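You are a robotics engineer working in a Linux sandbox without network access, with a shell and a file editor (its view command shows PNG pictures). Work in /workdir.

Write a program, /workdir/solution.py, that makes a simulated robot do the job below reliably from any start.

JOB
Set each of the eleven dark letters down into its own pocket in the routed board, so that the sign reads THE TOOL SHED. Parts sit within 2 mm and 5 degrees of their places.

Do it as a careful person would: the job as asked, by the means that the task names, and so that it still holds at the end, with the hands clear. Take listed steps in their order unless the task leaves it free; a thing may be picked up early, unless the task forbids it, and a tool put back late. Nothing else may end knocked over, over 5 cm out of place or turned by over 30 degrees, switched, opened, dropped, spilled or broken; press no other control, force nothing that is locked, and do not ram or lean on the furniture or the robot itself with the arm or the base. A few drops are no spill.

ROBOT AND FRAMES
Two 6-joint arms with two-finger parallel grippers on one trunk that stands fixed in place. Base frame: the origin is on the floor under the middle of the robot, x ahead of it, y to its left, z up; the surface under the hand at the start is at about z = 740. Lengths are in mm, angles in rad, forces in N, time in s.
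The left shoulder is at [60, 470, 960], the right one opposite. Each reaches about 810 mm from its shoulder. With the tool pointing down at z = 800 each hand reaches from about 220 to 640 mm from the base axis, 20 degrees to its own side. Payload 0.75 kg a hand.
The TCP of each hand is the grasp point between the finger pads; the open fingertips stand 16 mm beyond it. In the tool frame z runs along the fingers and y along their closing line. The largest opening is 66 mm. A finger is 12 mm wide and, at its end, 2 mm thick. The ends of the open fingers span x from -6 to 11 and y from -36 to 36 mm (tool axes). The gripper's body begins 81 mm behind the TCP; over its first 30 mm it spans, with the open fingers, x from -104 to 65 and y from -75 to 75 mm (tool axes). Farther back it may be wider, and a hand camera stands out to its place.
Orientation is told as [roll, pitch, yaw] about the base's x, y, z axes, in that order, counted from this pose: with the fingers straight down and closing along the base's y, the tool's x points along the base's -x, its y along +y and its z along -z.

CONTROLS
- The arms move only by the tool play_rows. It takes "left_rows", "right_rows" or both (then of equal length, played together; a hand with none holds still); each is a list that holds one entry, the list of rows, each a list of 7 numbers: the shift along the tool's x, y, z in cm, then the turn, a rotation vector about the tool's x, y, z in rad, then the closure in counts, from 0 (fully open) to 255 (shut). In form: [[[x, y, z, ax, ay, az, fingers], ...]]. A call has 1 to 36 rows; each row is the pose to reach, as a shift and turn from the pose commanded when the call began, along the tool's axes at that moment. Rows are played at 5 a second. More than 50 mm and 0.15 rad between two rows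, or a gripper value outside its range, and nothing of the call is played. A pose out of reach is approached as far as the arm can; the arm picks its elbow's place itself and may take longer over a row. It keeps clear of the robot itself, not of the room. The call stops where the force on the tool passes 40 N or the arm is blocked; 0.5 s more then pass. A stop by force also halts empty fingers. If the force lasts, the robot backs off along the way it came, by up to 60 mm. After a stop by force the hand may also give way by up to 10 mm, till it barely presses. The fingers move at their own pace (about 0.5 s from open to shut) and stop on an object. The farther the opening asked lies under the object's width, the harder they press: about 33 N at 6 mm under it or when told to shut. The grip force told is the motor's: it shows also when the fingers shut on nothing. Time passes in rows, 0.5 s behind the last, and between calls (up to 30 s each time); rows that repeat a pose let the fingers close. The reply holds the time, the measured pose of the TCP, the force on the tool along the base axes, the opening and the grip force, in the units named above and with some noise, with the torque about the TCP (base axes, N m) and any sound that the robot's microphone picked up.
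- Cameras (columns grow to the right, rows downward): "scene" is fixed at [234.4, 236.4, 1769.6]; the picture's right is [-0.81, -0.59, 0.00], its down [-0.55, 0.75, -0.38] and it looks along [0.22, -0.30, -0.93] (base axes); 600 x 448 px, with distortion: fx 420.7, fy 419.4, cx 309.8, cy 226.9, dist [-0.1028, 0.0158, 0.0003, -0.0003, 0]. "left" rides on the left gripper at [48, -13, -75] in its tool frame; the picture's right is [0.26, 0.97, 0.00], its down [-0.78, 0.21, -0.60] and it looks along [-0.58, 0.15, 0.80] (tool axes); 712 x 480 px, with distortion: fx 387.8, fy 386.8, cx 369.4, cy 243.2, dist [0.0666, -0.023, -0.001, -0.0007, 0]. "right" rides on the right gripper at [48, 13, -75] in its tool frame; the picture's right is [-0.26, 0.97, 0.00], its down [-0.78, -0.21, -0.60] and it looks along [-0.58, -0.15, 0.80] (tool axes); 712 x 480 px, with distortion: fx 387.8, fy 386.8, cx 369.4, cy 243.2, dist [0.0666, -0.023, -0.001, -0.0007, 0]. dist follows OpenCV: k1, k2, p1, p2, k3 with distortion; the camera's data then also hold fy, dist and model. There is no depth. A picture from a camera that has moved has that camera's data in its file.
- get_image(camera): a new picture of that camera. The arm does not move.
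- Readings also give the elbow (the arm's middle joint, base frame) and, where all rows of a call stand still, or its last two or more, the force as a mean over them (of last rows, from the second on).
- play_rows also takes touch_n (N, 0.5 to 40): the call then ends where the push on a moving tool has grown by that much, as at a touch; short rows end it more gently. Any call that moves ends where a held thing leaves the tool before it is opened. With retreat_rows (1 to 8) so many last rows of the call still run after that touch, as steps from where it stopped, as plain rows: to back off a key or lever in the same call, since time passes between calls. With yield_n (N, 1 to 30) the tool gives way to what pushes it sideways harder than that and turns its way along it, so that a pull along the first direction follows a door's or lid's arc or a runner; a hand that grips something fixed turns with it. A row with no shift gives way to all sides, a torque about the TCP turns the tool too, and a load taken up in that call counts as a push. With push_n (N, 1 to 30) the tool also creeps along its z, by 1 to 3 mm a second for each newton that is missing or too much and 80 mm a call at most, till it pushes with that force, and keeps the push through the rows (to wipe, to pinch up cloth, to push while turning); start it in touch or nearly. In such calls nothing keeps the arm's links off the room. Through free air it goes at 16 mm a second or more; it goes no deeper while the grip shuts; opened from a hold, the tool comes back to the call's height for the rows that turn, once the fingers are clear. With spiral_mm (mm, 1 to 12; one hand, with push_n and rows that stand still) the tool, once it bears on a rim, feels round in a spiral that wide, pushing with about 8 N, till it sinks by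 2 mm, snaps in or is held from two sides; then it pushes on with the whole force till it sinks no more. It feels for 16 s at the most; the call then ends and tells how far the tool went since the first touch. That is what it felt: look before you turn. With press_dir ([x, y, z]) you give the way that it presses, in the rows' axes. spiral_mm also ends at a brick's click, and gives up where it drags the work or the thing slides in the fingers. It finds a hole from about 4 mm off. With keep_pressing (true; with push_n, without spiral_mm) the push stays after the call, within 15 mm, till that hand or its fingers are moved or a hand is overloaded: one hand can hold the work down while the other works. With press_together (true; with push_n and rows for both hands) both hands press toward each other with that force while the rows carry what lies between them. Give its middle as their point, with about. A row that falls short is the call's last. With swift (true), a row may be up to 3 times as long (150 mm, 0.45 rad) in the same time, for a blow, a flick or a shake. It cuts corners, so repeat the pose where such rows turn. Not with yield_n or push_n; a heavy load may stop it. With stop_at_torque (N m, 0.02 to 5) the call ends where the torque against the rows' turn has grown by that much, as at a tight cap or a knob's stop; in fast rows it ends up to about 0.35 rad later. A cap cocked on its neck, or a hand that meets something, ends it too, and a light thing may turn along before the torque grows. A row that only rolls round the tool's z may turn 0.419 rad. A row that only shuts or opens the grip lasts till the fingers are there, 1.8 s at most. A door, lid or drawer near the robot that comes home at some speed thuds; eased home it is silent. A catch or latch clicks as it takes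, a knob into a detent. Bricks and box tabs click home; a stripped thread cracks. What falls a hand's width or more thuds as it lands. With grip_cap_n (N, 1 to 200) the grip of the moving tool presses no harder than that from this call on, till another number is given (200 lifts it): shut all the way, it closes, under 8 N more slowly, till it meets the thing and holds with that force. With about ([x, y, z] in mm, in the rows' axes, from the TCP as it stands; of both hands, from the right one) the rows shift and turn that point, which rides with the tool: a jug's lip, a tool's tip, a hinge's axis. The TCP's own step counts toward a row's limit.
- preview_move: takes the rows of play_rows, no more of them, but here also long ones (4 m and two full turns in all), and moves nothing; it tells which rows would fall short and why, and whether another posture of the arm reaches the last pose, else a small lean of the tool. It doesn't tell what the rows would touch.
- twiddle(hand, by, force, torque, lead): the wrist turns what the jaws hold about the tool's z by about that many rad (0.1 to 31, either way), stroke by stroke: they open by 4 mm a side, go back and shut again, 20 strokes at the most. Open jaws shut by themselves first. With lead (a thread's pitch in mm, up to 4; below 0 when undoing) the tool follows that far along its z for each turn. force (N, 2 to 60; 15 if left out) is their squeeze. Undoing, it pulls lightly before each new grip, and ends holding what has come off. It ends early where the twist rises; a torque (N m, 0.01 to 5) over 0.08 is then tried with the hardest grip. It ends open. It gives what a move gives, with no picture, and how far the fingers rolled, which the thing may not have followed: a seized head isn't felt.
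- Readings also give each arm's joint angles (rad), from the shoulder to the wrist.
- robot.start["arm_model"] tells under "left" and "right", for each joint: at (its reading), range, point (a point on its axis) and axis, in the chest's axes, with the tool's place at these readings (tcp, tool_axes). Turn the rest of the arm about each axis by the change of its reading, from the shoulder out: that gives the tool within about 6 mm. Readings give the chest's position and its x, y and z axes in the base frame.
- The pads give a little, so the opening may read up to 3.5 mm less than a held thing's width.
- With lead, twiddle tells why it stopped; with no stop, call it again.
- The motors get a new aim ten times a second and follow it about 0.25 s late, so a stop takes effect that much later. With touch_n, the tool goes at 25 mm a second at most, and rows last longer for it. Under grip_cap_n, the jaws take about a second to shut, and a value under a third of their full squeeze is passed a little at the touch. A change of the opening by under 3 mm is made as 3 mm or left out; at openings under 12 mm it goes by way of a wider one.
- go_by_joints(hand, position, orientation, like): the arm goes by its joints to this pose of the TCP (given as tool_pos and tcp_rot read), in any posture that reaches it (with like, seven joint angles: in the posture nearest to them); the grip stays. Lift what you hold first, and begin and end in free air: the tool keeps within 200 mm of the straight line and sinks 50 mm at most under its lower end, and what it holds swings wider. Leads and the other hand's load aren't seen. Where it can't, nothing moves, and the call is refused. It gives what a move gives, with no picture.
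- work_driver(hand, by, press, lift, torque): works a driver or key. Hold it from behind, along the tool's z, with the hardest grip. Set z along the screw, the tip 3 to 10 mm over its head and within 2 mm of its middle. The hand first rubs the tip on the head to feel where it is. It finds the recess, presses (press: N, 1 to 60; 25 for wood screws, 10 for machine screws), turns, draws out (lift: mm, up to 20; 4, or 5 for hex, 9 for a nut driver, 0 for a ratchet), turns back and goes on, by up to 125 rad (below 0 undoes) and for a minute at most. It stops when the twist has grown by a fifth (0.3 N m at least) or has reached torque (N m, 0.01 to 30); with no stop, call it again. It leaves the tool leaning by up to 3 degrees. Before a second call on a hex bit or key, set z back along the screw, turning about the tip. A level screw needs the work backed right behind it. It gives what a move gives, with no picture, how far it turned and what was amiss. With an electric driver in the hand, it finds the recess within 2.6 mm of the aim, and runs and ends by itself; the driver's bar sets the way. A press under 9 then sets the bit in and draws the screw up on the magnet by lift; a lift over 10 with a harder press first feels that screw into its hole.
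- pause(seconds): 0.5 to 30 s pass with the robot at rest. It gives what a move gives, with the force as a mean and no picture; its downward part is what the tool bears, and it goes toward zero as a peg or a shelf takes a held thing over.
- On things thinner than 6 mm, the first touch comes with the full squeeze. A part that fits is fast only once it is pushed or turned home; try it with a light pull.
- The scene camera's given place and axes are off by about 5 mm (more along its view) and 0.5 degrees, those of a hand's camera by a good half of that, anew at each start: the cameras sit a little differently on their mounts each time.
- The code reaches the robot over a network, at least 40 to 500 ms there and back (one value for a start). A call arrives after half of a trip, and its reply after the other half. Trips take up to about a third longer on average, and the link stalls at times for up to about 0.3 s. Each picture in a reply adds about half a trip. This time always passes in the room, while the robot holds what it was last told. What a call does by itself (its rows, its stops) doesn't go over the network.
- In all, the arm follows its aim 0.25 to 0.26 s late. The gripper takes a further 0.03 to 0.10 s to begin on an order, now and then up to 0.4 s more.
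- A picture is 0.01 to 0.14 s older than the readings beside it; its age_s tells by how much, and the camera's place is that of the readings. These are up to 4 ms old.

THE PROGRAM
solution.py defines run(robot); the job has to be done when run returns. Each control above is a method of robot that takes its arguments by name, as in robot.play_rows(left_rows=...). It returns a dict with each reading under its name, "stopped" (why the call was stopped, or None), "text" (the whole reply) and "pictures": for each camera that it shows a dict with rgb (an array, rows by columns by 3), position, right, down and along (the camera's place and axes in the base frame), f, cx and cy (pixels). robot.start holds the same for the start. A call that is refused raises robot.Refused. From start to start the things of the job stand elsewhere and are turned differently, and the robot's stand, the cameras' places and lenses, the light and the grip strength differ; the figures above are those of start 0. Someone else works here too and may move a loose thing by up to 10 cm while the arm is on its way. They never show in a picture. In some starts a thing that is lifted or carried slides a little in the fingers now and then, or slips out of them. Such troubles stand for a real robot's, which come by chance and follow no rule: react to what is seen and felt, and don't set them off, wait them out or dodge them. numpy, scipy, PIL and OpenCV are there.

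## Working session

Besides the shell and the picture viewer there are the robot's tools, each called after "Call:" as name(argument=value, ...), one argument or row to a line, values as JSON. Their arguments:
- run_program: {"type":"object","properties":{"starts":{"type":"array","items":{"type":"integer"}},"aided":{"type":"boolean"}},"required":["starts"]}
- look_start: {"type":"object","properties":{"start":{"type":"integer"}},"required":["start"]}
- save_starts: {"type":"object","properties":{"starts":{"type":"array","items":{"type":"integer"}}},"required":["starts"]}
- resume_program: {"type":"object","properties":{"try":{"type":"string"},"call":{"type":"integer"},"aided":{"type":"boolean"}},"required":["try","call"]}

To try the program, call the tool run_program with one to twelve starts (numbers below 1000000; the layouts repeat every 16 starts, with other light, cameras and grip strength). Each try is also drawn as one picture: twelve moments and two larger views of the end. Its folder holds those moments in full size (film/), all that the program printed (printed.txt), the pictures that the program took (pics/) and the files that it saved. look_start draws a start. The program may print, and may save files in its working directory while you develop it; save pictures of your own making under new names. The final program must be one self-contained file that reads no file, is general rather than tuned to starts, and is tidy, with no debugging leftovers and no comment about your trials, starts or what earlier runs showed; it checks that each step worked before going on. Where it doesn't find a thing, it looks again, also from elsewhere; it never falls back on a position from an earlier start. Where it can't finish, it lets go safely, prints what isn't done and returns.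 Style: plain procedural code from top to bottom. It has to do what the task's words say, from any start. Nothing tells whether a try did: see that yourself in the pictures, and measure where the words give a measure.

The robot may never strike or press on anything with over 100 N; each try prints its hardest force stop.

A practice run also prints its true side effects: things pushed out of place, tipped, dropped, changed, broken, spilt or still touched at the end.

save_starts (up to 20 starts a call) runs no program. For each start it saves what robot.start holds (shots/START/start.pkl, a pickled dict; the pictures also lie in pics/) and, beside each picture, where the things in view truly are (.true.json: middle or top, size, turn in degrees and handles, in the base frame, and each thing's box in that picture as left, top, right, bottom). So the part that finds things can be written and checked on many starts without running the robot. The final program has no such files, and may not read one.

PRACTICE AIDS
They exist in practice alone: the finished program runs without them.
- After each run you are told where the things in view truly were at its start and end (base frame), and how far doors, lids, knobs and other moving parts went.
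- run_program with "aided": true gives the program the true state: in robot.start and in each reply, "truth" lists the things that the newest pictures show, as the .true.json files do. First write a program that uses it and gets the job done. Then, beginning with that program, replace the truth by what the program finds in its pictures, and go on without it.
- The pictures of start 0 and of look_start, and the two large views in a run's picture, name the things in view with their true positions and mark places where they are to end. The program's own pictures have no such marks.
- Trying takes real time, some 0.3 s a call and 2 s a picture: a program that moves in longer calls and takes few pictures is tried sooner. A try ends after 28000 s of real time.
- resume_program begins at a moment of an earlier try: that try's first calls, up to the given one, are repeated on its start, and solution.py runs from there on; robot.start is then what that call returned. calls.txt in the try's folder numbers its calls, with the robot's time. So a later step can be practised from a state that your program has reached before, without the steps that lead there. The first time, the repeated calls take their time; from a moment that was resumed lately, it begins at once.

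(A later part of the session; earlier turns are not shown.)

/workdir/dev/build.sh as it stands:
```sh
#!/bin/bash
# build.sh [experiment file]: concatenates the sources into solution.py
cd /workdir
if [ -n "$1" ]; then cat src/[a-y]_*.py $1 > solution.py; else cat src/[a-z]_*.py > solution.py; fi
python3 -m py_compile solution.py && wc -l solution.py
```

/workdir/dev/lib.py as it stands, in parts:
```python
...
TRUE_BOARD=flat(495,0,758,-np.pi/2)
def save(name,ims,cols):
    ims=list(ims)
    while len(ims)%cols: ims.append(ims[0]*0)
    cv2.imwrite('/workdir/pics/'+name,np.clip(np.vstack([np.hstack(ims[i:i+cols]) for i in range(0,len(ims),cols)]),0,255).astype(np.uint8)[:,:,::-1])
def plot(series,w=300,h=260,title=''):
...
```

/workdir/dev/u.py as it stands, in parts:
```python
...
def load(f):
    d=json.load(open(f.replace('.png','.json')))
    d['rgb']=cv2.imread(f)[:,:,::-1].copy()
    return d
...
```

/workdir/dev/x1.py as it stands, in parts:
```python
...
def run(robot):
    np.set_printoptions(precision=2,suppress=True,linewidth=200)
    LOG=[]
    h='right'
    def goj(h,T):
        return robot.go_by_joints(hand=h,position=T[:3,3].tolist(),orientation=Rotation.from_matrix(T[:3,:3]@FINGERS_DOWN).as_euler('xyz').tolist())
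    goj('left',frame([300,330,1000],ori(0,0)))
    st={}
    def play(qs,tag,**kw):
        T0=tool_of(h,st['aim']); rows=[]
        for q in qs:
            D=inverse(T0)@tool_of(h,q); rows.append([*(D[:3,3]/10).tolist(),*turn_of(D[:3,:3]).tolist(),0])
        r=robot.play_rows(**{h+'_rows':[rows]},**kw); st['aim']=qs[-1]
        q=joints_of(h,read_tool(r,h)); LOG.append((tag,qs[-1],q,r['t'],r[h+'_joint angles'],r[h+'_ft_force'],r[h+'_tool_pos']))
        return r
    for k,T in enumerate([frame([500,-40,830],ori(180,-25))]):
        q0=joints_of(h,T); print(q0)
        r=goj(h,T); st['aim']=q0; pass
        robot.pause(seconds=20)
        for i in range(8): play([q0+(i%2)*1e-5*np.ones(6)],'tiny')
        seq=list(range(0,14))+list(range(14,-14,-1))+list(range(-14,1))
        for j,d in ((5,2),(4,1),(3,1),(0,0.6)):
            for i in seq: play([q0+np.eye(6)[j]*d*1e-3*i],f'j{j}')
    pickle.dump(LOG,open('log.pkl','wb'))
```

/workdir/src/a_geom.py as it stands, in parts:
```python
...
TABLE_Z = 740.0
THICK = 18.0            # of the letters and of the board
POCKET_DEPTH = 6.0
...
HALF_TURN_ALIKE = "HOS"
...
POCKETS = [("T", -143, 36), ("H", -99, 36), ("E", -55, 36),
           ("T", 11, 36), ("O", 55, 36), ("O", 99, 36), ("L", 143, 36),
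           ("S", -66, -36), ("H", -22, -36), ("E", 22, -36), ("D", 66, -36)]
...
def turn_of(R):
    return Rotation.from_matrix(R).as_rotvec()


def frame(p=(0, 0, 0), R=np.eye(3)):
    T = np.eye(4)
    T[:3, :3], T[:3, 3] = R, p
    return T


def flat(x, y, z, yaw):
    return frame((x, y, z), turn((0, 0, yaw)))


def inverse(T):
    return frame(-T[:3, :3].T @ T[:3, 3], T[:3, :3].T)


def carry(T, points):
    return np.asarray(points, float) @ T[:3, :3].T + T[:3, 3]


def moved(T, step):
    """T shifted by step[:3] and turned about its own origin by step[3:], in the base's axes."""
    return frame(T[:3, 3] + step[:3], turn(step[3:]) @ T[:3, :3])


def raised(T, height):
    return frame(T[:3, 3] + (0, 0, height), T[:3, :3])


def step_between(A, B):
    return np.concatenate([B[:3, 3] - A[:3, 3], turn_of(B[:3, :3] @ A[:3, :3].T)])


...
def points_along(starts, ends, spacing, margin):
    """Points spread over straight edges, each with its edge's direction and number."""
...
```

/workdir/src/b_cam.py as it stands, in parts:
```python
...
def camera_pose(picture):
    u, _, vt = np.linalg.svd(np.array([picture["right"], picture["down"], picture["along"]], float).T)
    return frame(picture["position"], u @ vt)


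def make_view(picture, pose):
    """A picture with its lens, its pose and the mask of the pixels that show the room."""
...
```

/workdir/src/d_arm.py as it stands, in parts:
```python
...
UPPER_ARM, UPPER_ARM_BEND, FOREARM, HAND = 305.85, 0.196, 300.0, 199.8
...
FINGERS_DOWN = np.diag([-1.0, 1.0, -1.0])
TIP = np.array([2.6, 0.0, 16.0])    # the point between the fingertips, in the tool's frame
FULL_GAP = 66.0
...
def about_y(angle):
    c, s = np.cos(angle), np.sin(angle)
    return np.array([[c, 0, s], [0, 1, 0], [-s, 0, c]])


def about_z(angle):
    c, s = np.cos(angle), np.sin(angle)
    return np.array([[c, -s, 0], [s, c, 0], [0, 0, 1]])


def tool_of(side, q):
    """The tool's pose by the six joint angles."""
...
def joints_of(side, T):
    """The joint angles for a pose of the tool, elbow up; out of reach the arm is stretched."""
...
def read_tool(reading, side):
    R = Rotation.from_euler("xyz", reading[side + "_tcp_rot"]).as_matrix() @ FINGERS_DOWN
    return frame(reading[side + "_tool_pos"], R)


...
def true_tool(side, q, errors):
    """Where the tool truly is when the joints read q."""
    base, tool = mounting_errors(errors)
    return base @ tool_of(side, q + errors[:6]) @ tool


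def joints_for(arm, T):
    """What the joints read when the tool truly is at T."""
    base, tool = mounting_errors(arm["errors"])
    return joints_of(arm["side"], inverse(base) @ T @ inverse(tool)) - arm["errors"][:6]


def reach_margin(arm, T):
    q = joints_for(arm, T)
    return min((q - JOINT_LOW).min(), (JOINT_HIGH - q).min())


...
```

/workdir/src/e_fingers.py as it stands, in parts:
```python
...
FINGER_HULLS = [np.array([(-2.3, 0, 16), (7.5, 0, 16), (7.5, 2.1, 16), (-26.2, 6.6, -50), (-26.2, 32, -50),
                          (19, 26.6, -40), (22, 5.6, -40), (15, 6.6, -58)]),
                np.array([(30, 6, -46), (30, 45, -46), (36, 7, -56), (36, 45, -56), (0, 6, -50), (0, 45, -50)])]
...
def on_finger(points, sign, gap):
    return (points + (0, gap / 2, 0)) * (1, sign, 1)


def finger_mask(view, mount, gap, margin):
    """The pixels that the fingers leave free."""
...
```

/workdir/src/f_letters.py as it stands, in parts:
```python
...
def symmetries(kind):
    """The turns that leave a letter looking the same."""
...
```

View /workdir/pics/p1.png

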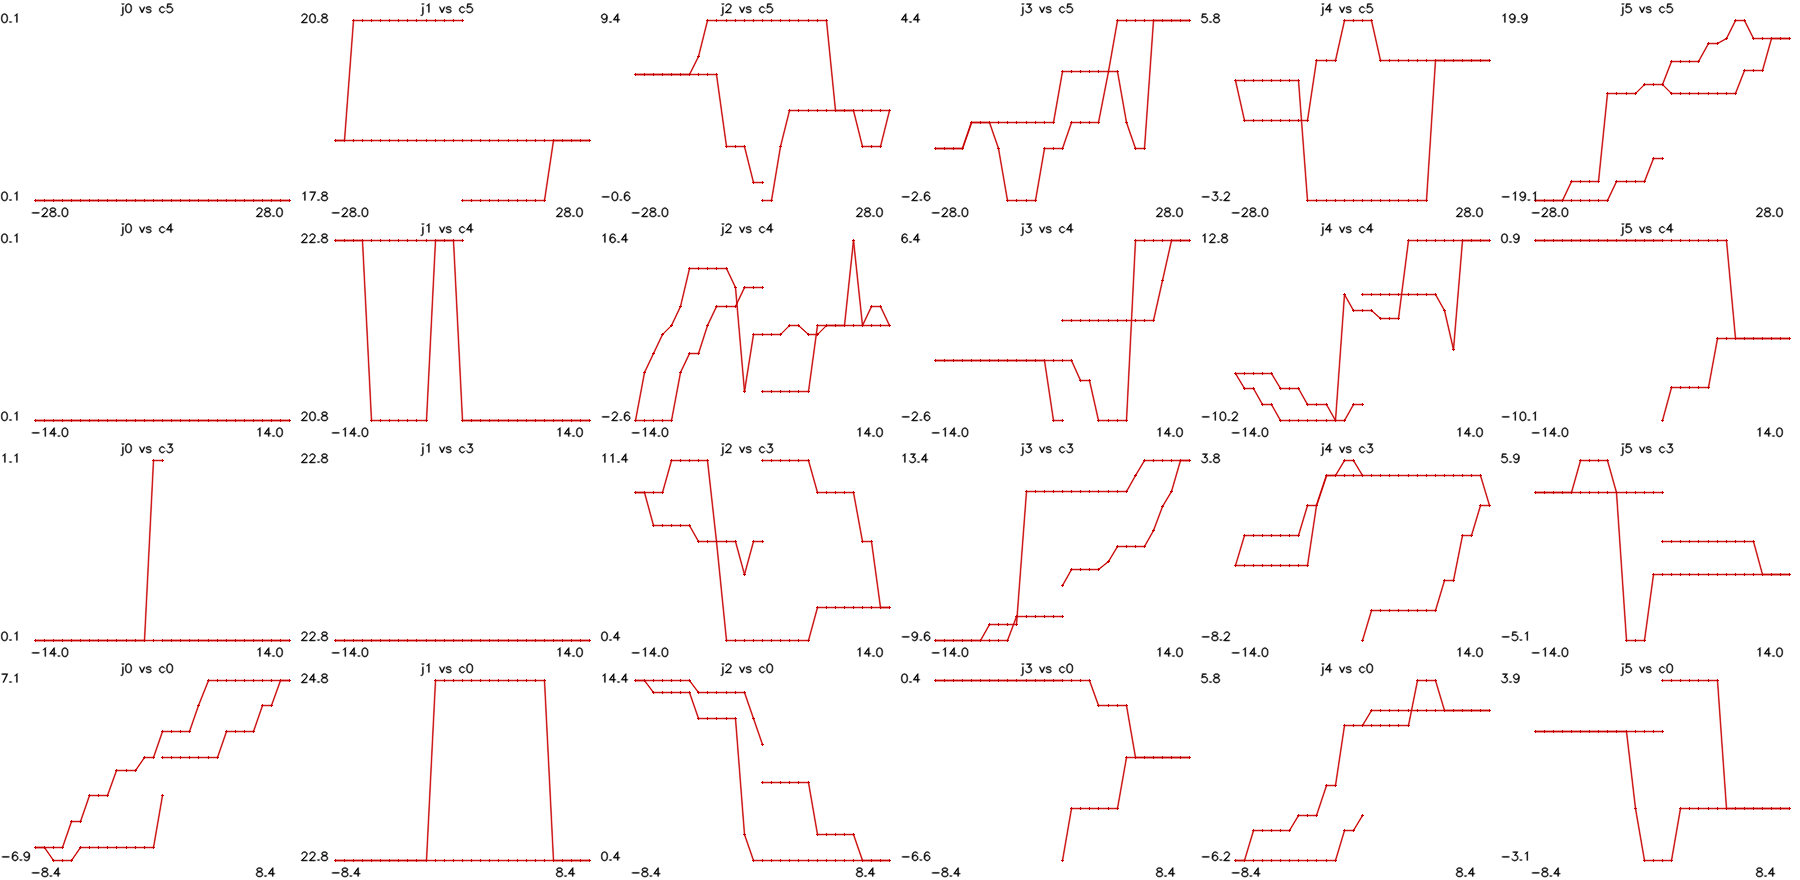

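```bash
cd /workdir/dev; cat > p1.py <<'EOF'
from lib import *
L=pickle.load(open('/workdir/runs/008_start0/log.pkl','rb'))
L=[(l[0],l[1],np.array(l[4])[[0,1,3,4,5,6]],l[3],l[6],l[5]) for l in L]
q0=L[0][1]; ims=[]
for l in L[8:110]: print(l[0],((l[1]-q0)*1e3).sum().round(1),np.rint((l[2]-q0)*1e3),np.array(l[4])-tool_of('right',l[1])[:3,3],l[5])
EOF
python3 p1.py
```

```text
j5 0.0 [ 0. 18. -1.  2.  6.  6.] [ -2.   -2.9 -10.9] [-2.3, -3.9, 2.3]
j5 2.0 [ 0. 18. -1.  2.  6.  4.] [ -2.   -2.9 -10.9] [-2.4, -2.6, 2.1]
j5 4.0 [ 0. 18.  2.  2.  4.  4.] [ -2.7  -3.4 -12.2] [4.7, 6.0, 2.5]
j5 6.0 [ 0. 18.  4.  2.  4.  4.] [ -2.8  -3.5 -12.4] [4.4, 5.5, 1.7]
j5 8.0 [ 0. 18.  4.  2.  4.  4.] [ -2.8  -3.6 -12.6] [4.5, 5.6, 1.4]
j5 10.0 [ 0. 18.  4.  2.  4.  4.] [ -2.9  -3.6 -12.6] [-4.5, -6.3, 1.3]
j5 12.0 [ 0. 18.  4.  4.  4.  4.] [ -2.9  -3.5 -12.7] [-1.1, -0.8, 1.8]
j5 14.0 [ 0. 18.  4.  4.  4.  4.] [ -3.   -3.7 -12.7] [-0.9, -0.7, 1.9]
j5 16.0 [ 0. 18.  4.  4.  4.  4.] [ -3.   -3.7 -12.7] [-1.1, -1.4, 2.0]
j5 18.0 [ 0. 18.  4.  4.  4.  9.] [ -2.9  -3.7 -12.7] [-7.8, -7.8, 0.8]
j5 20.0 [ 0. 19.  4.  4.  4.  9.] [ -2.9  -3.6 -12.7] [-6.1, -7.1, 0.4]
j5 22.0 [ 0. 19.  2.  4.  4.  9.] [ -2.8  -3.6 -12.6] [-5.8, -6.9, 0.9]
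j5 24.0 [ 0. 19.  2.  4.  4. 16.] [ -2.8  -3.5 -12.7] [2.1, 2.4, 0.1]
j5 26.0 [ 0. 19.  2.  4.  4. 16.] [ -2.9  -3.6 -12.8] [1.3, 2.5, 1.0]
j5 28.0 [ 0. 19.  4.  4.  4. 16.] [ -2.9  -3.6 -12.9] [1.5, 1.8, 1.5]
j5 26.0 [ 0. 19.  4.  4.  4. 16.] [ -3.   -3.7 -13. ] [2.0, 1.9, 0.9]
j5 24.0 [ 0. 19.  4.  4.  4. 16.] [ -3.   -3.7 -13.1] [1.4, 1.6, 1.1]
j5 22.0 [ 0. 19.  4.  4.  4. 16.] [ -3.   -3.8 -13.2] [1.7, 1.0, 0.7]
j5 20.0 [ 0. 19.  4.  4.  4. 16.] [ -3.   -3.7 -13.3] [1.4, 1.3, 1.4]
j5 18.0 [ 0. 19.  4. -1.  4. 20.] [ -2.4  -4.2 -13.1] [3.8, 3.7, 0.4]
j5 16.0 [ 0. 19.  4. -1.  4. 20.] [ -2.5  -4.2 -13.2] [1.7, 1.5, 0.6]
j5 14.0 [ 0. 19.  9.  0. -3. 16.] [ -2.9  -3.9 -15. ] [5.9, 9.3, 1.3]
j5 12.0 [ 0. 19.  9.  2. -3. 15.] [ -3.   -3.9 -15.1] [2.2, 2.6, 1.9]
j5 10.0 [ 0. 19.  9.  2. -3. 15.] [ -3.   -3.9 -15.1] [1.2, 2.6, 1.0]
j5 8.0 [ 0. 19.  9.  0. -3. 11.] [ -2.8  -4.1 -15.1] [1.2, 0.7, 0.8]
j5 6.0 [ 0. 19.  9.  0. -3. 11.] [ -2.8  -4.  -15.1] [0.4, 0.1, 0.3]
j5 4.0 [ 0. 19.  9.  0. -3. 11.] [ -2.8  -4.  -15.2] [-2.3, -3.4, 0.4]
j5 2.0 [ 0. 19.  9.  0. -3. 11.] [ -2.9  -4.  -15.1] [-1.3, -3.3, 0.2]
j5 0.0 [ 0. 19.  9. -1. -3.  6.] [ -2.8  -3.9 -15.1] [-8.6, -10.5, 0.4]
j5 -2.0 [ 0. 19.  9. -1. -3.  6.] [ -2.6  -3.9 -15. ] [0.0, 0.0, 0.3]
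j5 -4.0 [ 0. 19.  9. -1. -3.  6.] [ -2.7  -3.9 -15. ] [-0.2, 0.3, 0.7]
j5 -6.0 [ 0. 19.  9. -3. -3.  4.] [ -2.5  -4.  -14.9] [0.2, 1.3, 0.6]
j5 -8.0 [ 0. 19.  9. -3. -3.  4.] [ -2.5  -4.  -15. ] [0.1, 0.3, 0.4]
j5 -10.0 [ 0. 19.  9. -3. -3.  4.] [ -2.5  -4.  -15. ] [0.6, 1.5, 0.3]
j5 -12.0 [ 0. 19.  9. -3. -3.  4.] [ -2.5  -4.  -15. ] [-1.6, -3.6, 0.2]
j5 -14.0 [  0.  19.   7.  -1.   3. -15.] [ -2.8  -4.  -14.5] [-8.7, -11.0, -0.3]
j5 -16.0 [  0.  19.   6.   0.   3. -15.] [ -2.9  -3.9 -14.5] [-3.4, -3.3, 0.3]
j5 -18.0 [  0.  19.   6.   0.   3. -15.] [ -2.9  -3.9 -14.5] [-2.7, -3.9, 0.2]
j5 -20.0 [  0.  19.   6.   0.   3. -15.] [ -2.9  -3.8 -14.5] [-2.1, -1.0, -0.3]
j5 -22.0 [  0.  19.   6.  -1.   3. -19.] [ -2.7  -3.9 -14.5] [1.3, 0.7, -0.1]
j5 -24.0 [  0.  19.   6.  -1.   3. -19.] [ -2.8  -3.9 -14.5] [0.2, 1.2, 0.9]
j5 -26.0 [  0.  19.   6.  -1.   3. -19.] [ -2.8  -3.9 -14.5] [0.1, 0.3, 0.8]
j5 -28.0 [  0.  19.   6.  -1.   3. -19.] [ -2.8  -3.9 -14.6] [0.4, 1.1, 0.2]
j5 -26.0 [  0.  19.   6.  -1.   1. -19.] [ -2.8  -3.9 -14.6] [0.6, 0.6, 1.4]
j5 -24.0 [  0.  21.   6.  -1.   1. -19.] [ -2.8  -3.9 -14.6] [0.8, 0.2, 0.5]
j5 -22.0 [  0.  21.   6.  -1.   1. -19.] [ -2.8  -3.9 -14.7] [0.6, 0.7, 0.6]
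j5 -20.0 [  0.  21.   6.   0.   1. -19.] [ -3.1  -3.7 -14.8] [-1.6, -1.7, 0.3]
j5 -18.0 [  0.  21.   6.   0.   1. -19.] [ -3.   -3.7 -14.8] [-1.5, -1.6, 0.6]
j5 -16.0 [  0.  21.   6.   0.   1. -19.] [ -3.   -3.7 -14.8] [-2.1, -1.3, -0.8]
j5 -14.0 [  0.  21.   6.   0.   1. -19.] [ -3.   -3.8 -14.8] [-2.3, -2.6, 0.6]
j5 -12.0 [  0.  21.   6.   0.   1. -19.] [ -2.9  -3.7 -14.8] [-3.4, -4.3, -0.5]
j5 -10.0 [  0.  21.   6.   0.   4. -15.] [ -3.1  -4.1 -14.6] [-9.5, -12.1, -0.6]
j5 -8.0 [  0.  21.   2.   0.   4. -15.] [ -3.1  -3.6 -13.7] [-9.7, -12.1, 0.5]
j5 -6.0 [  0.  21.   2.   0.   4. -15.] [ -3.   -3.5 -13.6] [-9.0, -11.2, 0.1]
j5 -4.0 [  0.  21.   2.   0.   6. -15.] [ -2.9  -3.4 -13.5] [-8.5, -9.3, 0.2]
j5 -2.0 [  0.  21.   0.   0.   6. -10.] [ -2.8  -3.4 -13.4] [-6.0, -8.4, 0.8]
j5 0.0 [  0.  21.   0.   2.   6. -10.] [ -2.8  -3.3 -13.4] [-5.6, -7.2, 0.4]
j4 0.0 [  0.  21.   0.   2.   6. -10.] [ -2.7  -3.3 -13.3] [-5.4, -7.6, 1.0]
j4 1.0 [ 0. 21.  0.  2.  6. -8.] [ -2.61  -3.13 -13.26] [0.5, 0.5, 0.0]
j4 2.0 [ 0. 21.  0.  2.  6. -8.] [ -2.62  -2.95 -13.32] [0.3, 0.7, 1.5]
j4 3.0 [ 0. 21.  0.  2.  6. -8.] [ -2.53  -2.88 -13.37] [0.2, 0.2, 0.9]
j4 4.0 [ 0. 21.  0.  2.  6. -8.] [ -2.44  -2.71 -13.33] [0.6, -0.1, 0.2]
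j4 5.0 [ 0. 21.  0.  2.  6. -8.] [ -2.45  -2.64 -13.39] [1.7, 2.4, 0.6]
j4 6.0 [ 0. 21.  7.  2.  6. -5.] [ -3.15  -3.76 -15.35] [7.1, 8.7, 0.9]
j4 7.0 [ 0. 21.  7.  2.  6. -5.] [ -3.16  -3.69 -15.41] [3.2, 5.4, 0.4]
j4 8.0 [ 0. 21.  7.  2.  6. -5.] [ -3.07  -3.52 -15.47] [3.1, 5.7, 0.6]
j4 9.0 [ 0. 21.  7.  2.  4. -5.] [ -2.98  -3.44 -15.53] [2.8, 4.8, 0.2]
j4 10.0 [ 0. 21. 16.  2. -1. -5.] [ -3.99  -4.07 -18.19] [6.9, 9.7, -0.5]
j4 11.0 [ 0. 21.  7.  4. 13. -5.] [ -4.    -4.   -15.95] [-8.7, -10.1, -0.3]
j4 12.0 [ 0. 21.  7.  6. 13. -5.] [ -3.91  -3.82 -15.71] [4.6, 6.7, -0.3]
j4 13.0 [ 0. 21.  7.  6. 13. -5.] [ -3.81  -3.75 -15.77] [4.7, 5.5, 0.0]
j4 14.0 [ 0. 21.  7.  6. 13. -5.] [ -3.72  -3.68 -15.83] [3.6, 5.8, -0.6]
j4 13.0 [ 0. 21.  9.  6. 13. -5.] [ -3.81  -3.95 -15.97] [2.8, 4.5, 0.9]
j4 12.0 [ 0. 21.  9.  6. 13. -5.] [ -3.91  -4.12 -16.11] [-3.8, -4.2, 1.0]
j4 11.0 [ 0. 21.  7.  6. 13. -5.] [ -3.9   -4.2  -16.05] [-5.1, -5.0, 0.6]
j4 10.0 [ 0. 21.  7.  6. 13. -5.] [ -3.89  -4.37 -15.99] [-4.0, -4.8, 0.2]
j4 9.0 [ 0. 21.  7.  6. 13. -5.] [ -3.98  -4.44 -15.93] [-6.5, -7.0, 0.6]
j4 8.0 [ 0. 21.  7.  6. 13. -5.] [ -3.97  -4.62 -15.87] [-5.8, -7.4, -0.4]
j4 7.0 [ 0. 21.  7. -3. 13.  1.] [ -3.26  -5.29 -15.51] [-1.6, -2.9, 1.1]
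j4 6.0 [ 0. 21.  6. -3. 13.  1.] [ -3.35  -5.36 -15.45] [-1.8, -2.4, 0.2]
j4 5.0 [ 0. 21.  6. -3. 13.  1.] [ -3.45  -5.44 -15.49] [-1.5, -2.9, 0.7]
j4 4.0 [ 0. 21.  7. -3.  3.  1.] [ -2.64  -4.01 -15.23] [1.4, 1.5, 1.3]
j4 3.0 [ 0. 21.  7. -1.  3.  1.] [ -2.83  -4.08 -15.27] [-3.4, -4.9, 0.2]
j4 2.0 [ 0. 21.  6. -1.  3.  1.] [ -2.92  -4.15 -15.32] [-2.7, -4.3, 0.5]
j4 1.0 [ 0. 21.  6.  0.  4.  1.] [ -3.11  -4.43 -15.36] [-5.2, -6.6, -0.3]
j4 0.0 [ 0. 21.  6.  0.  4.  1.] [ -3.2  -4.5 -15.3] [-5.2, -6.7, -0.9]
j4 -1.0 [ 0. 23.  6.  0.  4.  1.] [ -3.29  -4.67 -15.24] [-5.5, -6.3, -1.1]
j4 -2.0 [ 0. 23.  0.  0.  6.  1.] [ -2.88  -4.35 -14.18] [-9.1, -11.6, -0.8]
j4 -3.0 [  0.  23.  11.   0. -10.   1.] [ -3.47  -3.72 -16.93] [6.7, 8.3, 0.7]
j4 -4.0 [  0.  21.  13.   0. -10.   1.] [ -3.66  -3.89 -17.17] [6.9, 7.6, -0.1]
j4 -5.0 [  0.  21.  13.   0. -10.   1.] [ -3.85  -4.16 -17.31] [6.8, 7.2, -0.4]
j4 -6.0 [  0.  21.  13.   0. -10.   1.] [ -3.94  -4.34 -17.36] [-2.7, -4.6, -0.3]
j4 -7.0 [  0.  21.  13.   0. -10.   1.] [ -3.93  -4.41 -17.3 ] [-2.3, -4.3, -0.9]
j4 -8.0 [  0.  21.  13.   0. -10.   1.] [ -4.02  -4.48 -17.24] [-1.9, -4.0, -0.3]
j4 -9.0 [  0.  21.   9.   0. -10.   1.] [ -3.61  -4.16 -16.59] [-8.1, -10.0, -1.3]
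j4 -10.0 [ 0. 21.  7.  0. -8.  1.] [ -3.4   -4.33 -15.83] [-8.9, -10.8, -0.9]
j4 -11.0 [ 0. 23.  6.  0. -8.  1.] [ -3.39  -4.3  -15.58] [-8.9, -10.2, -0.1]
j4 -12.0 [ 0. 23.  4.  0. -6.  1.] [ -3.38  -3.78 -14.72] [-9.0, -11.5, 0.3]
j4 -13.0 [ 0. 23.  2.  0. -6.  1.] [ -3.37  -3.85 -14.66] [-8.4, -10.5, 0.5]
j4 -14.0 [ 0. 23. -3.  0. -4.  1.] [ -2.56  -3.22 -13.31] [-10.1, -12.3, -0.2]
j4 -13.0 [ 0. 23. -3.  0. -4.  1.] [ -2.47  -2.95 -13.16] [-9.8, -11.8, 0.9]
j4 -12.0 [ 0. 23. -3.  0. -4.  1.] [ -2.38  -2.78 -13.02] [-1.0, -1.2, 1.3]
```

```bash
cd /workdir; python3 - <<'EOF'
s=open('dev/x1.py').read()
a=s.index("        robot.pause"); b=s.index("    pickle.dump")
s=s[:a]+'''        seq=list(range(0,20))+list(range(20,0,-1))+list(range(0,20))
        for i in seq: play([q0+np.eye(6)[5]*1.5e-3*i],'j5')
        for i in seq:
            T1=T.copy(); T1[0,3]+=0.15*i
            play([joints_of(h,T1)],'x')
'''+s[b:]
s=s.replace("r[h+'_tool_pos']))","r[h+'_tool_pos'],r[h+'_wrist_torque'],r[h+'_tcp_rot']))")
open('dev/x1.py','w').write(s)
EOF
dev/build.sh dev/x1.py
```

```text
660 solution.py
```

Call:
run_program(
  starts=[0],
  aided=true,
)

```text
start 0: the program ran to its end; ended at 97 s after 122 calls; force stops 0; side effects: none; picture: runs/009_start0/film.png
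truly, at the start (base frame, mm): t-shaped letter middle [554.0, -267.0, 749.0], turned -52.0 degrees; h-shaped letter middle [360.0, 254.0, 749.0], turned -86.0 degrees; e-shaped letter middle [484.0, -362.0, 749.0], turned 14.0 degrees; t-shaped letter middle [429.0, 285.0, 749.0], turned -158.0 degrees; o-shaped letter middle [619.0, 289.0, 749.0], turned -77.0 degrees; o-shaped letter middle [715.0, -327.0, 749.0], turned -73.0 degrees; l-shaped letter middle [453.0, 352.0, 749.0], turned 67.0 degrees; s-shaped letter middle [329.0, -170.0, 749.0], turned -34.0 degrees; h-shaped letter middle [580.0, -363.0, 749.0], turned -2.0 degrees; e-shaped letter middle [542.0, 246.0, 749.0], turned -109.0 degrees; d-shaped letter middle [699.0, -192.0, 749.0], turned -140.0 degrees; routed sign board middle [495.0, 0.0, 749.0], turned -90.0 degrees
truly, at the end (base frame, mm): t-shaped letter middle [554.0, -267.0, 749.0], turned -52.0 degrees; h-shaped letter middle [360.0, 254.0, 749.0], turned -86.0 degrees; e-shaped letter middle [484.0, -362.0, 749.0], turned 14.0 degrees; t-shaped letter middle [429.0, 285.0, 749.0], turned -158.0 degrees; o-shaped letter middle [619.0, 289.0, 749.0], turned -77.0 degrees; o-shaped letter middle [715.0, -327.0, 749.0], turned -73.0 degrees; l-shaped letter middle [453.0, 352.0, 749.0], turned 67.0 degrees; s-shaped letter middle [329.0, -170.0, 749.0], turned -34.0 degrees; h-shaped letter middle [580.0, -363.0, 749.0], turned -2.0 degrees; e-shaped letter middle [542.0, 246.0, 749.0], turned -109.0 degrees; d-shaped letter middle [699.0, -192.0, 749.0], turned -140.0 degrees; routed sign board middle [495.0, 0.0, 749.0], turned -90.0 degrees; leaflet middle [779.0, 88.0, 873.0], turned -87.0 degrees; radio module middle [463.0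, 537.0, 758.0], turned -90.0 degrees; motor driver middle [463.0, 582.0, 760.0], turned -90.0 degrees; motor driver middle [517.0, 537.0, 760.0], turned -90.0 degrees
[ 0.88  0.9   0.98 -0.39  1.02 -2.09]
```

```bash
cd /workdir/dev; cat > p1.py <<'EOF'
from lib import *
L=pickle.load(open('/workdir/runs/009_start0/log.pkl','rb'))
q0=L[0][1]; ims=[]
def jac(q):
    T=tool_of('right',q); return np.array([step_between(T,tool_of('right',q+e*1e-6))/1e-6 for e in np.eye(6)])*([1e-3]*3+[1]*3)
for tag in ('j5','x'):
    S=[l for l in L if l[0]==tag]
    q=np.array([np.array(l[4])[[0,1,3,4,5,6]] for l in S]); tau=np.array([jac(q0)@np.r_[l[5],l[7]] for l in S])
    x=list(range(0,20))+list(range(20,0,-1))+list(range(0,20))
    for Y,n in (((q-q0)*1e3,'q'),(tau*10,'tau*10')):
        for j in range(6): ims.append(plot([(x[a:a+21],Y[a:a+21,j]) for a in (0,20,40)],h=220,title=f'{n}{j} {tag}'))
save('p1.png',ims,6)
EOF
python3 p1.py
```

```text
(no output)
```

View /workdir/pics/p1.png

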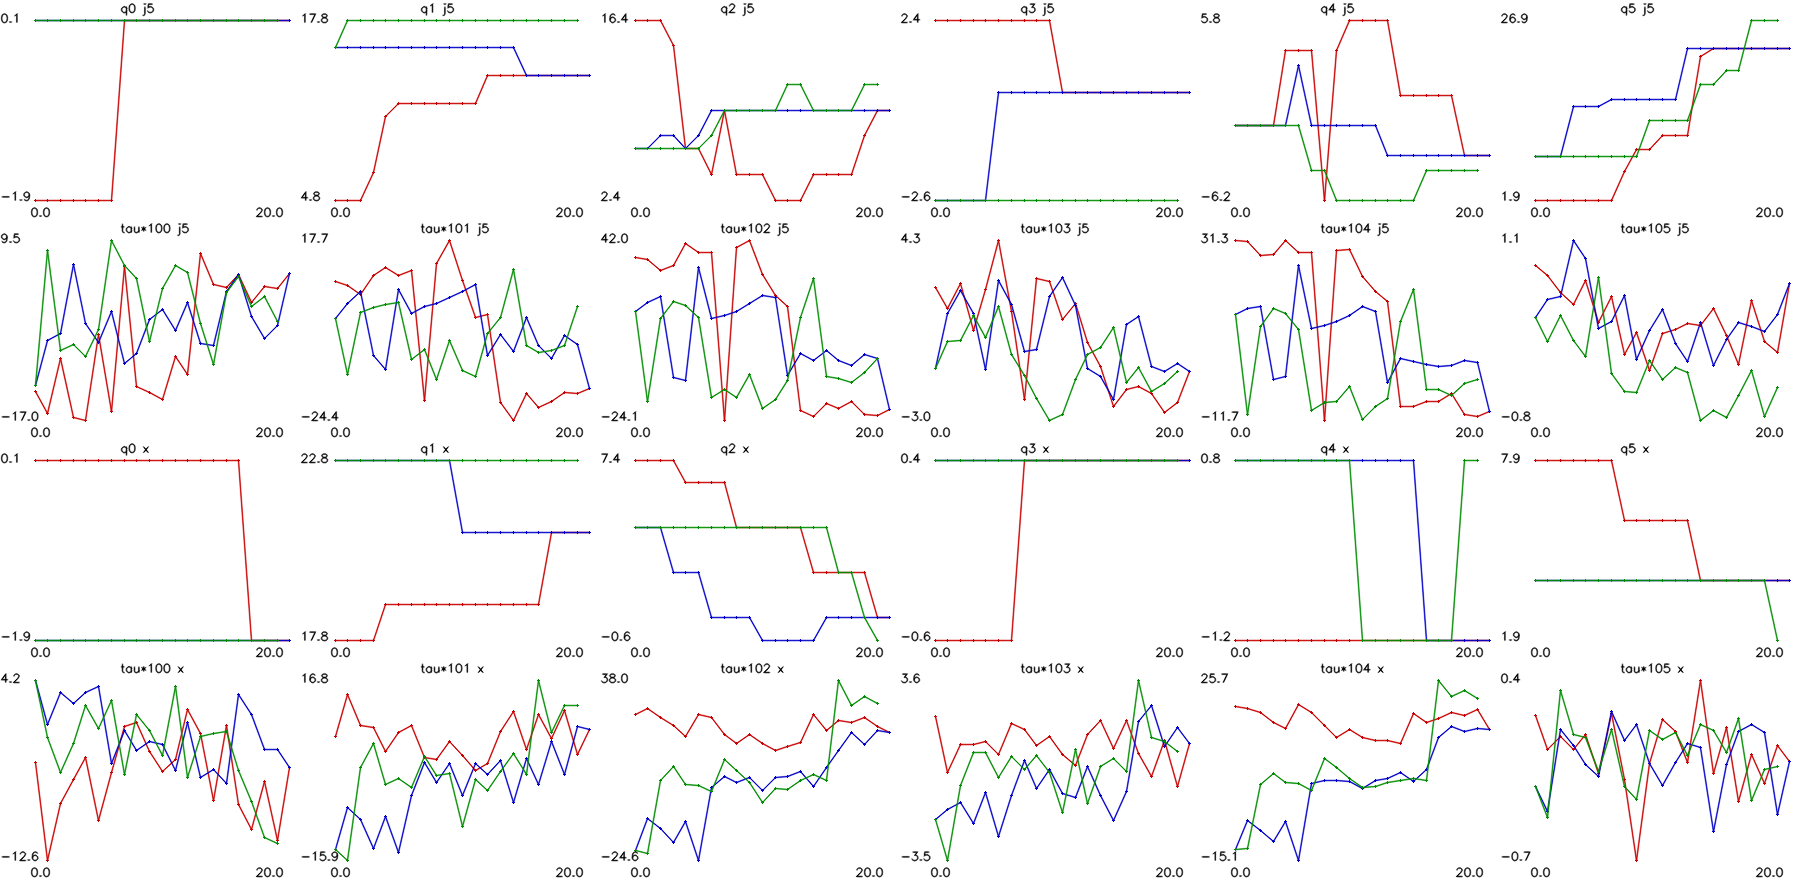

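```bash
cd /workdir; cat > src/g_motion.py <<'EOF'
# ---------------------------------------------------------------- moving an arm

def sag(q):
    """How far their weight pulls the joints beyond their aims."""
    swing = about_z(q[0])
    fore = swing @ about_y(q[1] + q[2])
    fingers = tool_of("left", q)[:3, 2]
    upper, lower, hand = np.sin(q[1] + UPPER_ARM_BEND), np.sin(q[1] + q[2]), fingers @ swing[:, 0]
    torque = np.cross(fingers, (0, 0, -1))
    return 1e-3 * np.array([0, 11.5 * upper + 14 * lower + 4 * hand, 7 * lower + 2 * hand,
                            9.5 * torque @ fore[:, 2], 6.8 * torque @ (fore @ about_z(q[3]))[:, 1], 0])


def friction(q):
    """How far an aim has to lead a joint before that moves."""
    return 1e-3 * np.array([2.5, 8 + 13 * abs(np.sin(q[1] + UPPER_ARM_BEND)), 8, 2.5, 4, 4.5])


def take_reading(arm, reply):
    side = arm["side"]
    arm["q"] = joints_of(side, read_tool(reply, side))
    arm["gap"] = reply[side + "_finger_gap"]
    arm["force"] = np.array(reply[side + "_ft_force"], float)


def tool_now(arm):
    return true_tool(arm["side"], arm["q"], arm["errors"])


def go_by_joints(robot, arm, aim):
    """Goes to joint aims in free air. Afterwards the commanded pose is known again."""
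    T = tool_of(arm["side"], aim)
    angles = Rotation.from_matrix(T[:3, :3] @ FINGERS_DOWN).as_euler("xyz")
    like = np.insert(aim * ([-1, 1, 1, -1, 1, -1] if arm["side"] == "left" else 1), 2, 0)
    reply = robot.go_by_joints(hand=arm["side"], position=T[:3, 3].tolist(), orientation=angles.tolist(),
                               like=like.tolist())
    take_reading(arm, reply)
    arm["aim"] = aim


def play(robot, arm, aims, **options):
    """Plays joint aims as rows; returns why the robot stopped early, or None."""
    side, path = arm["side"], [arm["aim"]]
    for aim in aims:
        step = step_between(tool_of(side, path[-1]), tool_of(side, aim))
        count = 1 + int(max(np.linalg.norm(step[:3]) / 45, np.linalg.norm(step[3:]) / 0.14))
        path.extend(np.linspace(path[-1], aim, count + 1)[1:])
    for first in range(1, len(path), 36):
        back = inverse(tool_of(side, arm["aim"]))
        steps = [back @ tool_of(side, aim) for aim in path[first:first + 36]]
        rows = [[*(step[:3, 3] / 10).tolist(), *turn_of(step[:3, :3]).tolist(), arm["closure"]] for step in steps]
        reply = robot.play_rows(**{side + "_rows": [rows]}, **options)
        take_reading(arm, reply)
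        if reply["stopped"]:
            arm["aim"] = arm["q"] - sag(arm["q"])
            return reply["stopped"]
        arm["aim"] = path[first + len(rows) - 1]
    return None


def follow(robot, arm, path):
    """Leads the joints along a path, against their sag and their friction."""
    way = np.clip((arm["aim"] - arm["q"] + sag(arm["q"]) - arm["bias"]) / friction(arm["q"]), -1, 1)
    start, aims = arm["q"], []
    for before, q in zip([start] + list(path), path):
        way = np.clip(way + (q - before) / (0.001, 0.0005, 0.003, 0.002, 0.002, 0.002), -1, 1)
        aims.append(q - sag(q) + friction(q) * way + arm["bias"])
    stopped = play(robot, arm, aims)
    if not stopped:
        miss = np.clip(path[-1] - arm["q"], -0.012, 0.012)
        arm["bias"] = np.clip(0.9 * arm["bias"] + miss * (0.4, 0.6, 0.3, 0.3, 0.3, 0.3), -0.02, 0.02)
    return stopped


def straight_path(arm, start, goal, pace):
    """Joint angles along a straight way of the tool, with so many mm to a row."""
    step = step_between(start, goal)
    count = 1 + int(max(np.linalg.norm(step[:3]) / pace, np.linalg.norm(step[3:]) / 0.1))
    return [joints_for(arm, moved(start, step * k / count)) for k in range(1, count + 1)]


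def go_straight(robot, arm, goal, pace):
    return follow(robot, arm, straight_path(arm, tool_now(arm), goal, pace))


def settle(robot, arm, goal, slack, tries):
    """Corrects till the tool is within a slack (mm along x, y and z, and rad) of a goal."""
    for _ in range(tries):
        miss = step_between(tool_now(arm), goal)
        if (np.abs(miss[:3]) < slack[:3]).all() and (np.abs(miss[3:]) < slack[3:]).all():
            return True
        if go_straight(robot, arm, goal, 5):
            return False
    return False


def set_gap(robot, arm, gap):
    arm["closure"] = int(np.clip(round(255 * (1 - gap / FULL_GAP)), 0, 255))
    play(robot, arm, [arm["aim"]] * 2)


def look(robot, arm):
    """A view from the hand's camera, placed by the arm's calibration."""
    picture = robot.get_image(camera=arm["side"])["pictures"][arm["side"]]
    arm["q"] = joints_of(arm["side"], camera_pose(picture) @ inverse(arm["told_mount"]))
    view = make_view(picture, tool_now(arm) @ arm["mount"])
    view["free"] = finger_mask(view, arm["mount"], arm["gap"], 4)
    return view


EOF
cat > dev/harness.py <<'EOF'
import pickle, time, traceback
np.set_printoptions(precision=2,suppress=True,linewidth=200)
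class Logged:
    def __init__(s,robot):
        s.r=robot; s.start=robot.start; s.Refused=robot.Refused; s.log=[('start',{},robot.start)]; s.truth={}; s.last=robot.start; s.see(robot.start)
    def see(s,r):
        if 'truth' in r: s.truth=r['truth']
    def __getattr__(s,name):
        def call(**kw):
            try: r=getattr(s.r,name)(**kw)
            except s.Refused as e:
                s.log.append((name,kw,{'refused':str(e)})); print('REFUSED',name,e); raise
            s.log.append((name,kw,r)); s.see(r)
            if 't' in r: s.last=r
            if r.get('stopped'): print('STOPPED',len(s.log)-1,name,r['stopped'])
            return r
        return call
    def dump(s):
        pickle.dump(s.log,open('log.pkl','wb'))
def logged(fn):
    def run(robot):
        R=Logged(robot)
        try: fn(R)
        finally: R.dump()
    return run
def ori(yaw,lean): return about_z(np.radians(yaw))@about_y(-np.radians(lean))@FINGERS_DOWN
EOF
python3 - <<'EOF'
import json,glob,numpy as np
for i in range(16):
    f=glob.glob(f'/workdir/shots/{i}/pics/*scene.true.json')[0]; T=json.load(open(f))
    T=T if isinstance(T,list) else T.get('things',T)
    c=[t for t in T if t['name']=='leaflet']
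    if not c: print(i,'no card',[t['name'] for t in T if 'letter' not in t['name']]); continue
    c=c[0]; a=np.radians(c['yaw']); out=[]
    for t in T:
        if 'letter' in t['name']:
            d=np.array(t['centre'][:2])-c['centre'][:2]; u=d@[np.cos(a),np.sin(a)]; v=d@[-np.sin(a),np.cos(a)]
            g=np.hypot(max(abs(u)-210,0),max(abs(v)-96,0))
            if g<90: out.append((t['name'][0],t['centre'][:2],round(abs(u)-210),round(v+96)))
    print(i,c['centre'],c['yaw'],c['size'],out)
EOF
```

```text
0 no card ['routed sign board']
1 no card ['routed sign board']
2 no card ['routed sign board']
3 no card ['routed sign board']
4 no card ['routed sign board']
5 no card ['routed sign board']
6 no card ['routed sign board']
7 [768.0, 1.0, 873.0] -93.0 [420.0, 193.0, 265.0] [('d', [647.0, -283.0], 80, -10)]
8 no card ['routed sign board']
9 no card ['routed sign board']
10 no card ['routed sign board']
11 no card ['routed sign board']
12 no card ['routed sign board']
13 no card ['routed sign board']
14 [735.0, 7.0, 873.0] -88.0 [420.0, 193.0, 265.0] [('e', [550.0, 245.0], 34, -81), ('d', [673.0, -274.0], 69, 24)]
15 no card ['routed sign board']
```

```bash
cd /workdir; cat > src/h_plan.py <<'EOF'
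# ---------------------------------------------------------------- planning grips

# Where a letter has two faces opposite each other: the closing line, its middle, and the width there.
GRIPS = {
    "T": [("y", (0, 0), 46), ("x", (0, -5), 9)],
    "H": [("x", (0, 0), 32), ("y", (-11.5, 0), 46), ("y", (11.5, 0), 46)],
    "E": [("y", (-2, 0), 46), ("x", (0, 18.5), 32), ("x", (0, -18.5), 32)],
    "L": [("y", (-11.5, 0), 46), ("x", (-11.5, 5), 9)],
    "S": [("y", (0, 0), 46)],
    "O": [("x", (0, 0), 32), ("y", (0, 0), 46)],
    "D": [("x", (0, 0), 32), ("y", (-5, 0), 46)],
}
GRIP_HEIGHT = 10.5      # of the fingertips over a letter's underside
LEANS = np.radians(np.arange(-32, 45, 4))   # about the closing line; below zero the camera is on top
CARRY_Z = 815.0         # the fingertips travel at least this high
CARD_SIZE = (420.0, 193.0, 265.0)


def box_points(low, high, spacing):
    """Points all over the faces of a box."""
    axes = [np.linspace(a, b, 2 + int((b - a) / spacing)) for a, b in zip(low, high)]
    grid = np.stack(np.meshgrid(*axes), -1).reshape(-1, 3)
    return grid[((grid == low) | (grid == high)).any(1)]


BODY_POINTS = np.vstack([box_points((-104, -75, -150), (70, 75, -81), 24), box_points((25, -38, -95), (76, 38, -66), 24)])
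FINGER_POINTS = points_along(FINGER_HULLS[0][[0, 0, 1, 2]], FINGER_HULLS[0][[3, 4, 6, 5]], 5, -2.5)[0]


def grips_of(kind):
    """The ways to hold a letter: the tool's pose in the letter's frame, with the width and the lean."""
    grips = []
    for line, middle, width in GRIPS[kind]:
        for yaw in np.array([0, np.pi]) + (np.pi / 2 if line == "x" else 0):
            for lean in LEANS:
                R = about_z(yaw) @ about_y(-lean) @ FINGERS_DOWN
                tool = frame(np.array([*middle, GRIP_HEIGHT - THICK / 2]) - R @ TIP, R)
                grips.append({"tool": tool, "width": width, "lean": lean, "off": np.hypot(*middle)})
    return grips


def distance_to_box(points, pose, half):
    outside = np.abs(carry(inverse(pose), points)) - half
    return (np.linalg.norm(np.maximum(outside, 0), axis=1) + np.minimum(outside.max(1), 0)).min()


def distance_to_card(world, points):
    """The card leans back from its front foot, which is the x axis of its frame."""
    x, y, z = carry(inverse(world["card"]), points).T
    slope = np.arctan2(CARD_SIZE[2], 0.68 * CARD_SIZE[1])
    outside = np.stack([np.abs(x) - CARD_SIZE[0] / 2, z * np.cos(slope) - y * np.sin(slope), z - CARD_SIZE[2]], 1)
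    return (np.linalg.norm(np.maximum(outside, 0), axis=1) + np.minimum(outside.max(1), 0)).min()


def clearance(world, points, spared):
    """How far points keep from the board, the card and the letters, but for the spared one."""
    nearest = min(distance_to_box(points, raised(world["board"], -THICK), (190, 90, THICK)),
                  distance_to_card(world, points) - 12)
    for letter in world["letters"]:
        if letter is not spared and np.linalg.norm(points - letter["pose"][:3, 3], axis=1).min() < nearest + 30:
            nearest = min(nearest, distance_to_box(points, letter["pose"], (16, 23, THICK / 2)))
    return nearest


def pose_cost(world, arm, tool, gap, spared):
    """How awkward it is to come down to a pose with the fingers so far open; infinite where it can't be done."""
    margin = min(reach_margin(arm, tool), reach_margin(arm, raised(tool, 45)))
    if margin < 0.03:
        return np.inf
    body = carry(tool, BODY_POINTS)
    body_room = min(clearance(world, body, spared), body[:, 2].min() - TABLE_Z)
    fingers = carry(tool, np.vstack([on_finger(FINGER_POINTS, sign, gap) for sign in (-1, 1)]))
    finger_room = clearance(world, fingers, spared)
    if body_room < 8 or finger_room < 0.3:
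        return np.inf
    return 0.15 / margin + 15 / body_room + 1 / finger_room


def opening_for(width):
    return min(FULL_GAP, width + 20)


def pick_cost(world, arm, letter, pose, grip):
    return pose_cost(world, arm, pose @ grip["tool"], opening_for(grip["width"]), letter)


def grip_cost(grip):
    return 2 * (grip["lean"] + 0.15) ** 2 + grip["off"] / 20


def seat_of(world, pocket):
    """The pose of a letter that sits in a pocket."""
    _, x, y = POCKETS[pocket]
    return world["board"] @ frame((x, y, THICK / 2 - POCKET_DEPTH))


def seatings(world, arm, letter, pocket):
    """The grips with which an arm can set a letter into a pocket, each with the letter's pose there and a cost."""
    found = []
    for same in symmetries(letter["kind"])[:2 if letter["kind"] in HALF_TURN_ALIKE else 1]:
        seat = seat_of(world, pocket) @ same
        for grip in grips_of(letter["kind"]):
            cost = pose_cost(world, arm, seat @ grip["tool"], grip["width"] + 4, letter)
            if np.isfinite(cost):
                found.append({"arm": arm, "grip": grip, "goal": seat, "cost": cost + grip_cost(grip)})
    return found


def cheapest(world, letter, pose, moves):
    """The best of some moves when the letter is picked up from a pose, or None."""
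    best = None
    for move in sorted(moves, key=lambda move: move["cost"]):
        if best and move["cost"] > best["cost"]:
            break
        cost = move["cost"] + pick_cost(world, move["arm"], letter, pose, move["grip"])
        if np.isfinite(cost) and (best is None or cost < best["cost"]):
            best = dict(move, cost=cost)
    return best


EOF
cat > dev/p3.py <<'EOF'
from lib import *
import json
arms={s:dict(side=s,errors=np.zeros(18),sightings=[]) for s in ('left','right')}
for i in range(16):
    T=json.load(open(glob.glob(f'/workdir/shots/{i}/pics/*scene.true.json')[0]))
    T=T if isinstance(T,list) else T.get('things',T)
    world=dict(board=TRUE_BOARD,card=flat(700,0,740,-np.pi/2),letters=[dict(kind=t['name'][0].upper(),pose=flat(*t['centre'],np.radians(t['yaw']))) for t in T if 'letter' in t['name']])
    t0=time.time(); out=[]
    for p,(k,_,_) in enumerate(POCKETS):
        opts=[]
        for l in world['letters']:
            if l['kind']!=k or l.get('done'): continue
            mv=[m for a in arms.values() for m in seatings(world,a,l,p)]
            b=cheapest(world,l,l['pose'],mv); opts.append((b['cost'] if b else 99,len(opts),b,l))
        if not opts: out.append(k+':?'); continue
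        c,_,b,l=min(opts); l['done']=True; l['pose']=seat_of(world,p)
        out.append(f"{k}:{b['arm']['side'][0]}{b['grip']['width']}/{np.degrees(b['grip']['lean']):.0f}/{c:.1f}" if b else k+':--')
    print(i,' '.join(out),'%.1fs'%(time.time()-t0))
EOF
cd dev; python3 p3.py
```

```text
0 T:l46/-8/1.5 H:l32/-12/1.7 E:l46/-24/2.7 T:r46/-32/6.1 O:r32/28/4.0 O:-- L:-- S:r46/-32/4.0 H:r32/-28/2.9 E:r46/-12/1.9 D:-- 1.0s
1 T:l46/-8/1.5 H:l32/-12/1.7 E:l46/-20/3.0 T:r46/-32/4.4 O:r46/-24/2.9 O:-- L:-- S:r46/-32/4.2 H:r32/-28/2.9 E:r46/-12/1.8 D:r46/12/2.4 1.0s
2 T:l46/-8/1.6 H:l32/-12/1.7 E:l46/-24/2.7 T:r46/-32/4.1 O:r32/-24/2.4 O:-- L:-- S:r46/-32/4.0 H:r46/-20/2.9 E:r46/-16/1.8 D:r46/-32/5.3 1.0s
3 T:l46/-8/1.6 H:l32/-12/1.7 E:l46/-20/2.8 T:r46/-32/4.2 O:r32/-20/2.5 O:-- L:-- S:r46/-32/4.0 H:r46/-20/2.9 E:r46/-16/1.8 D:r46/36/6.1 1.0s
4 T:l9/-8/1.9 H:l32/-12/1.8 E:l46/-24/2.7 T:r9/-32/4.0 O:-- O:-- L:-- S:r46/-32/4.1 H:r32/-28/2.9 E:r46/-12/1.8 D:r46/28/3.5 1.0s
5 T:l9/-8/2.3 H:l32/-12/1.7 E:l46/-24/2.7 T:r46/-32/4.2 O:-- O:-- L:-- S:r46/-32/4.0 H:r46/-16/2.9 E:r46/-16/1.8 D:r46/-24/2.7 1.0s
6 T:l46/-8/5.2 H:l32/-12/1.7 E:l46/-24/2.6 T:r46/-32/4.8 O:r32/-28/3.3 O:-- L:-- S:r46/-32/4.4 H:r32/-24/3.0 E:r46/-12/1.9 D:r46/16/2.4 1.0s
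7 T:l9/-12/1.7 H:l32/-12/1.7 E:l46/-24/2.6 T:r46/-32/4.4 O:r32/40/9.1 O:-- L:-- S:r46/-32/4.0 H:r32/-28/2.9 E:r46/-12/1.8 D:r46/20/2.8 1.0s
8 T:l46/-8/1.5 H:l32/-12/1.8 E:l46/-20/2.8 T:r46/-32/4.3 O:r32/-28/3.0 O:-- L:-- S:r46/-32/4.1 H:r46/-20/2.9 E:r46/-16/1.9 D:r46/20/2.8 0.9s
9 T:l46/-8/1.5 H:l32/-12/1.8 E:l46/-24/2.7 T:r46/-32/4.7 O:r32/20/2.9 O:-- L:-- S:r46/-32/3.9 H:r46/-20/2.9 E:r46/-12/1.9 D:r46/32/5.7 0.9s
10 T:l9/-8/1.8 H:l32/-12/1.7 E:l46/-24/2.7 T:r46/-32/4.3 O:r32/20/2.9 O:-- L:-- S:r46/-32/4.1 H:r32/-28/2.9 E:r46/-12/1.8 D:r46/20/3.0 0.9s
11 T:l46/-8/1.5 H:l32/-12/1.7 E:l46/-24/2.7 T:r46/-32/4.7 O:r32/20/3.0 O:-- L:-- S:r46/-32/4.2 H:r32/-28/2.8 E:r46/-16/1.8 D:r46/12/2.3 0.9s
12 T:l46/-8/1.5 H:l32/-12/1.7 E:l46/-24/2.7 T:r9/-28/4.5 O:r32/-32/4.8 O:-- L:-- S:r46/-32/4.0 H:r32/-28/2.7 E:r46/-16/1.8 D:r46/-20/2.3 0.9s
13 T:l46/-8/1.7 H:l32/-12/1.6 E:l46/-24/2.8 T:r46/-32/4.9 O:r32/24/3.0 O:-- L:-- S:r46/-32/4.0 H:r46/-20/2.7 E:r46/-12/1.8 D:-- 0.9s
14 T:l9/-12/1.8 H:l32/-12/1.7 E:l46/-20/2.9 T:r46/-32/4.6 O:r32/-24/2.7 O:-- L:-- S:r46/-32/4.0 H:r32/-28/2.8 E:r46/-12/1.8 D:r46/24/3.4 0.9s
15 T:l9/-8/1.7 H:l32/-12/1.7 E:l46/-24/2.7 T:r46/-32/4.3 O:r32/-20/2.3 O:-- L:-- S:r46/-32/4.0 H:r32/-28/2.7 E:r46/-12/1.8 D:r46/-20/2.3 1.0s
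```

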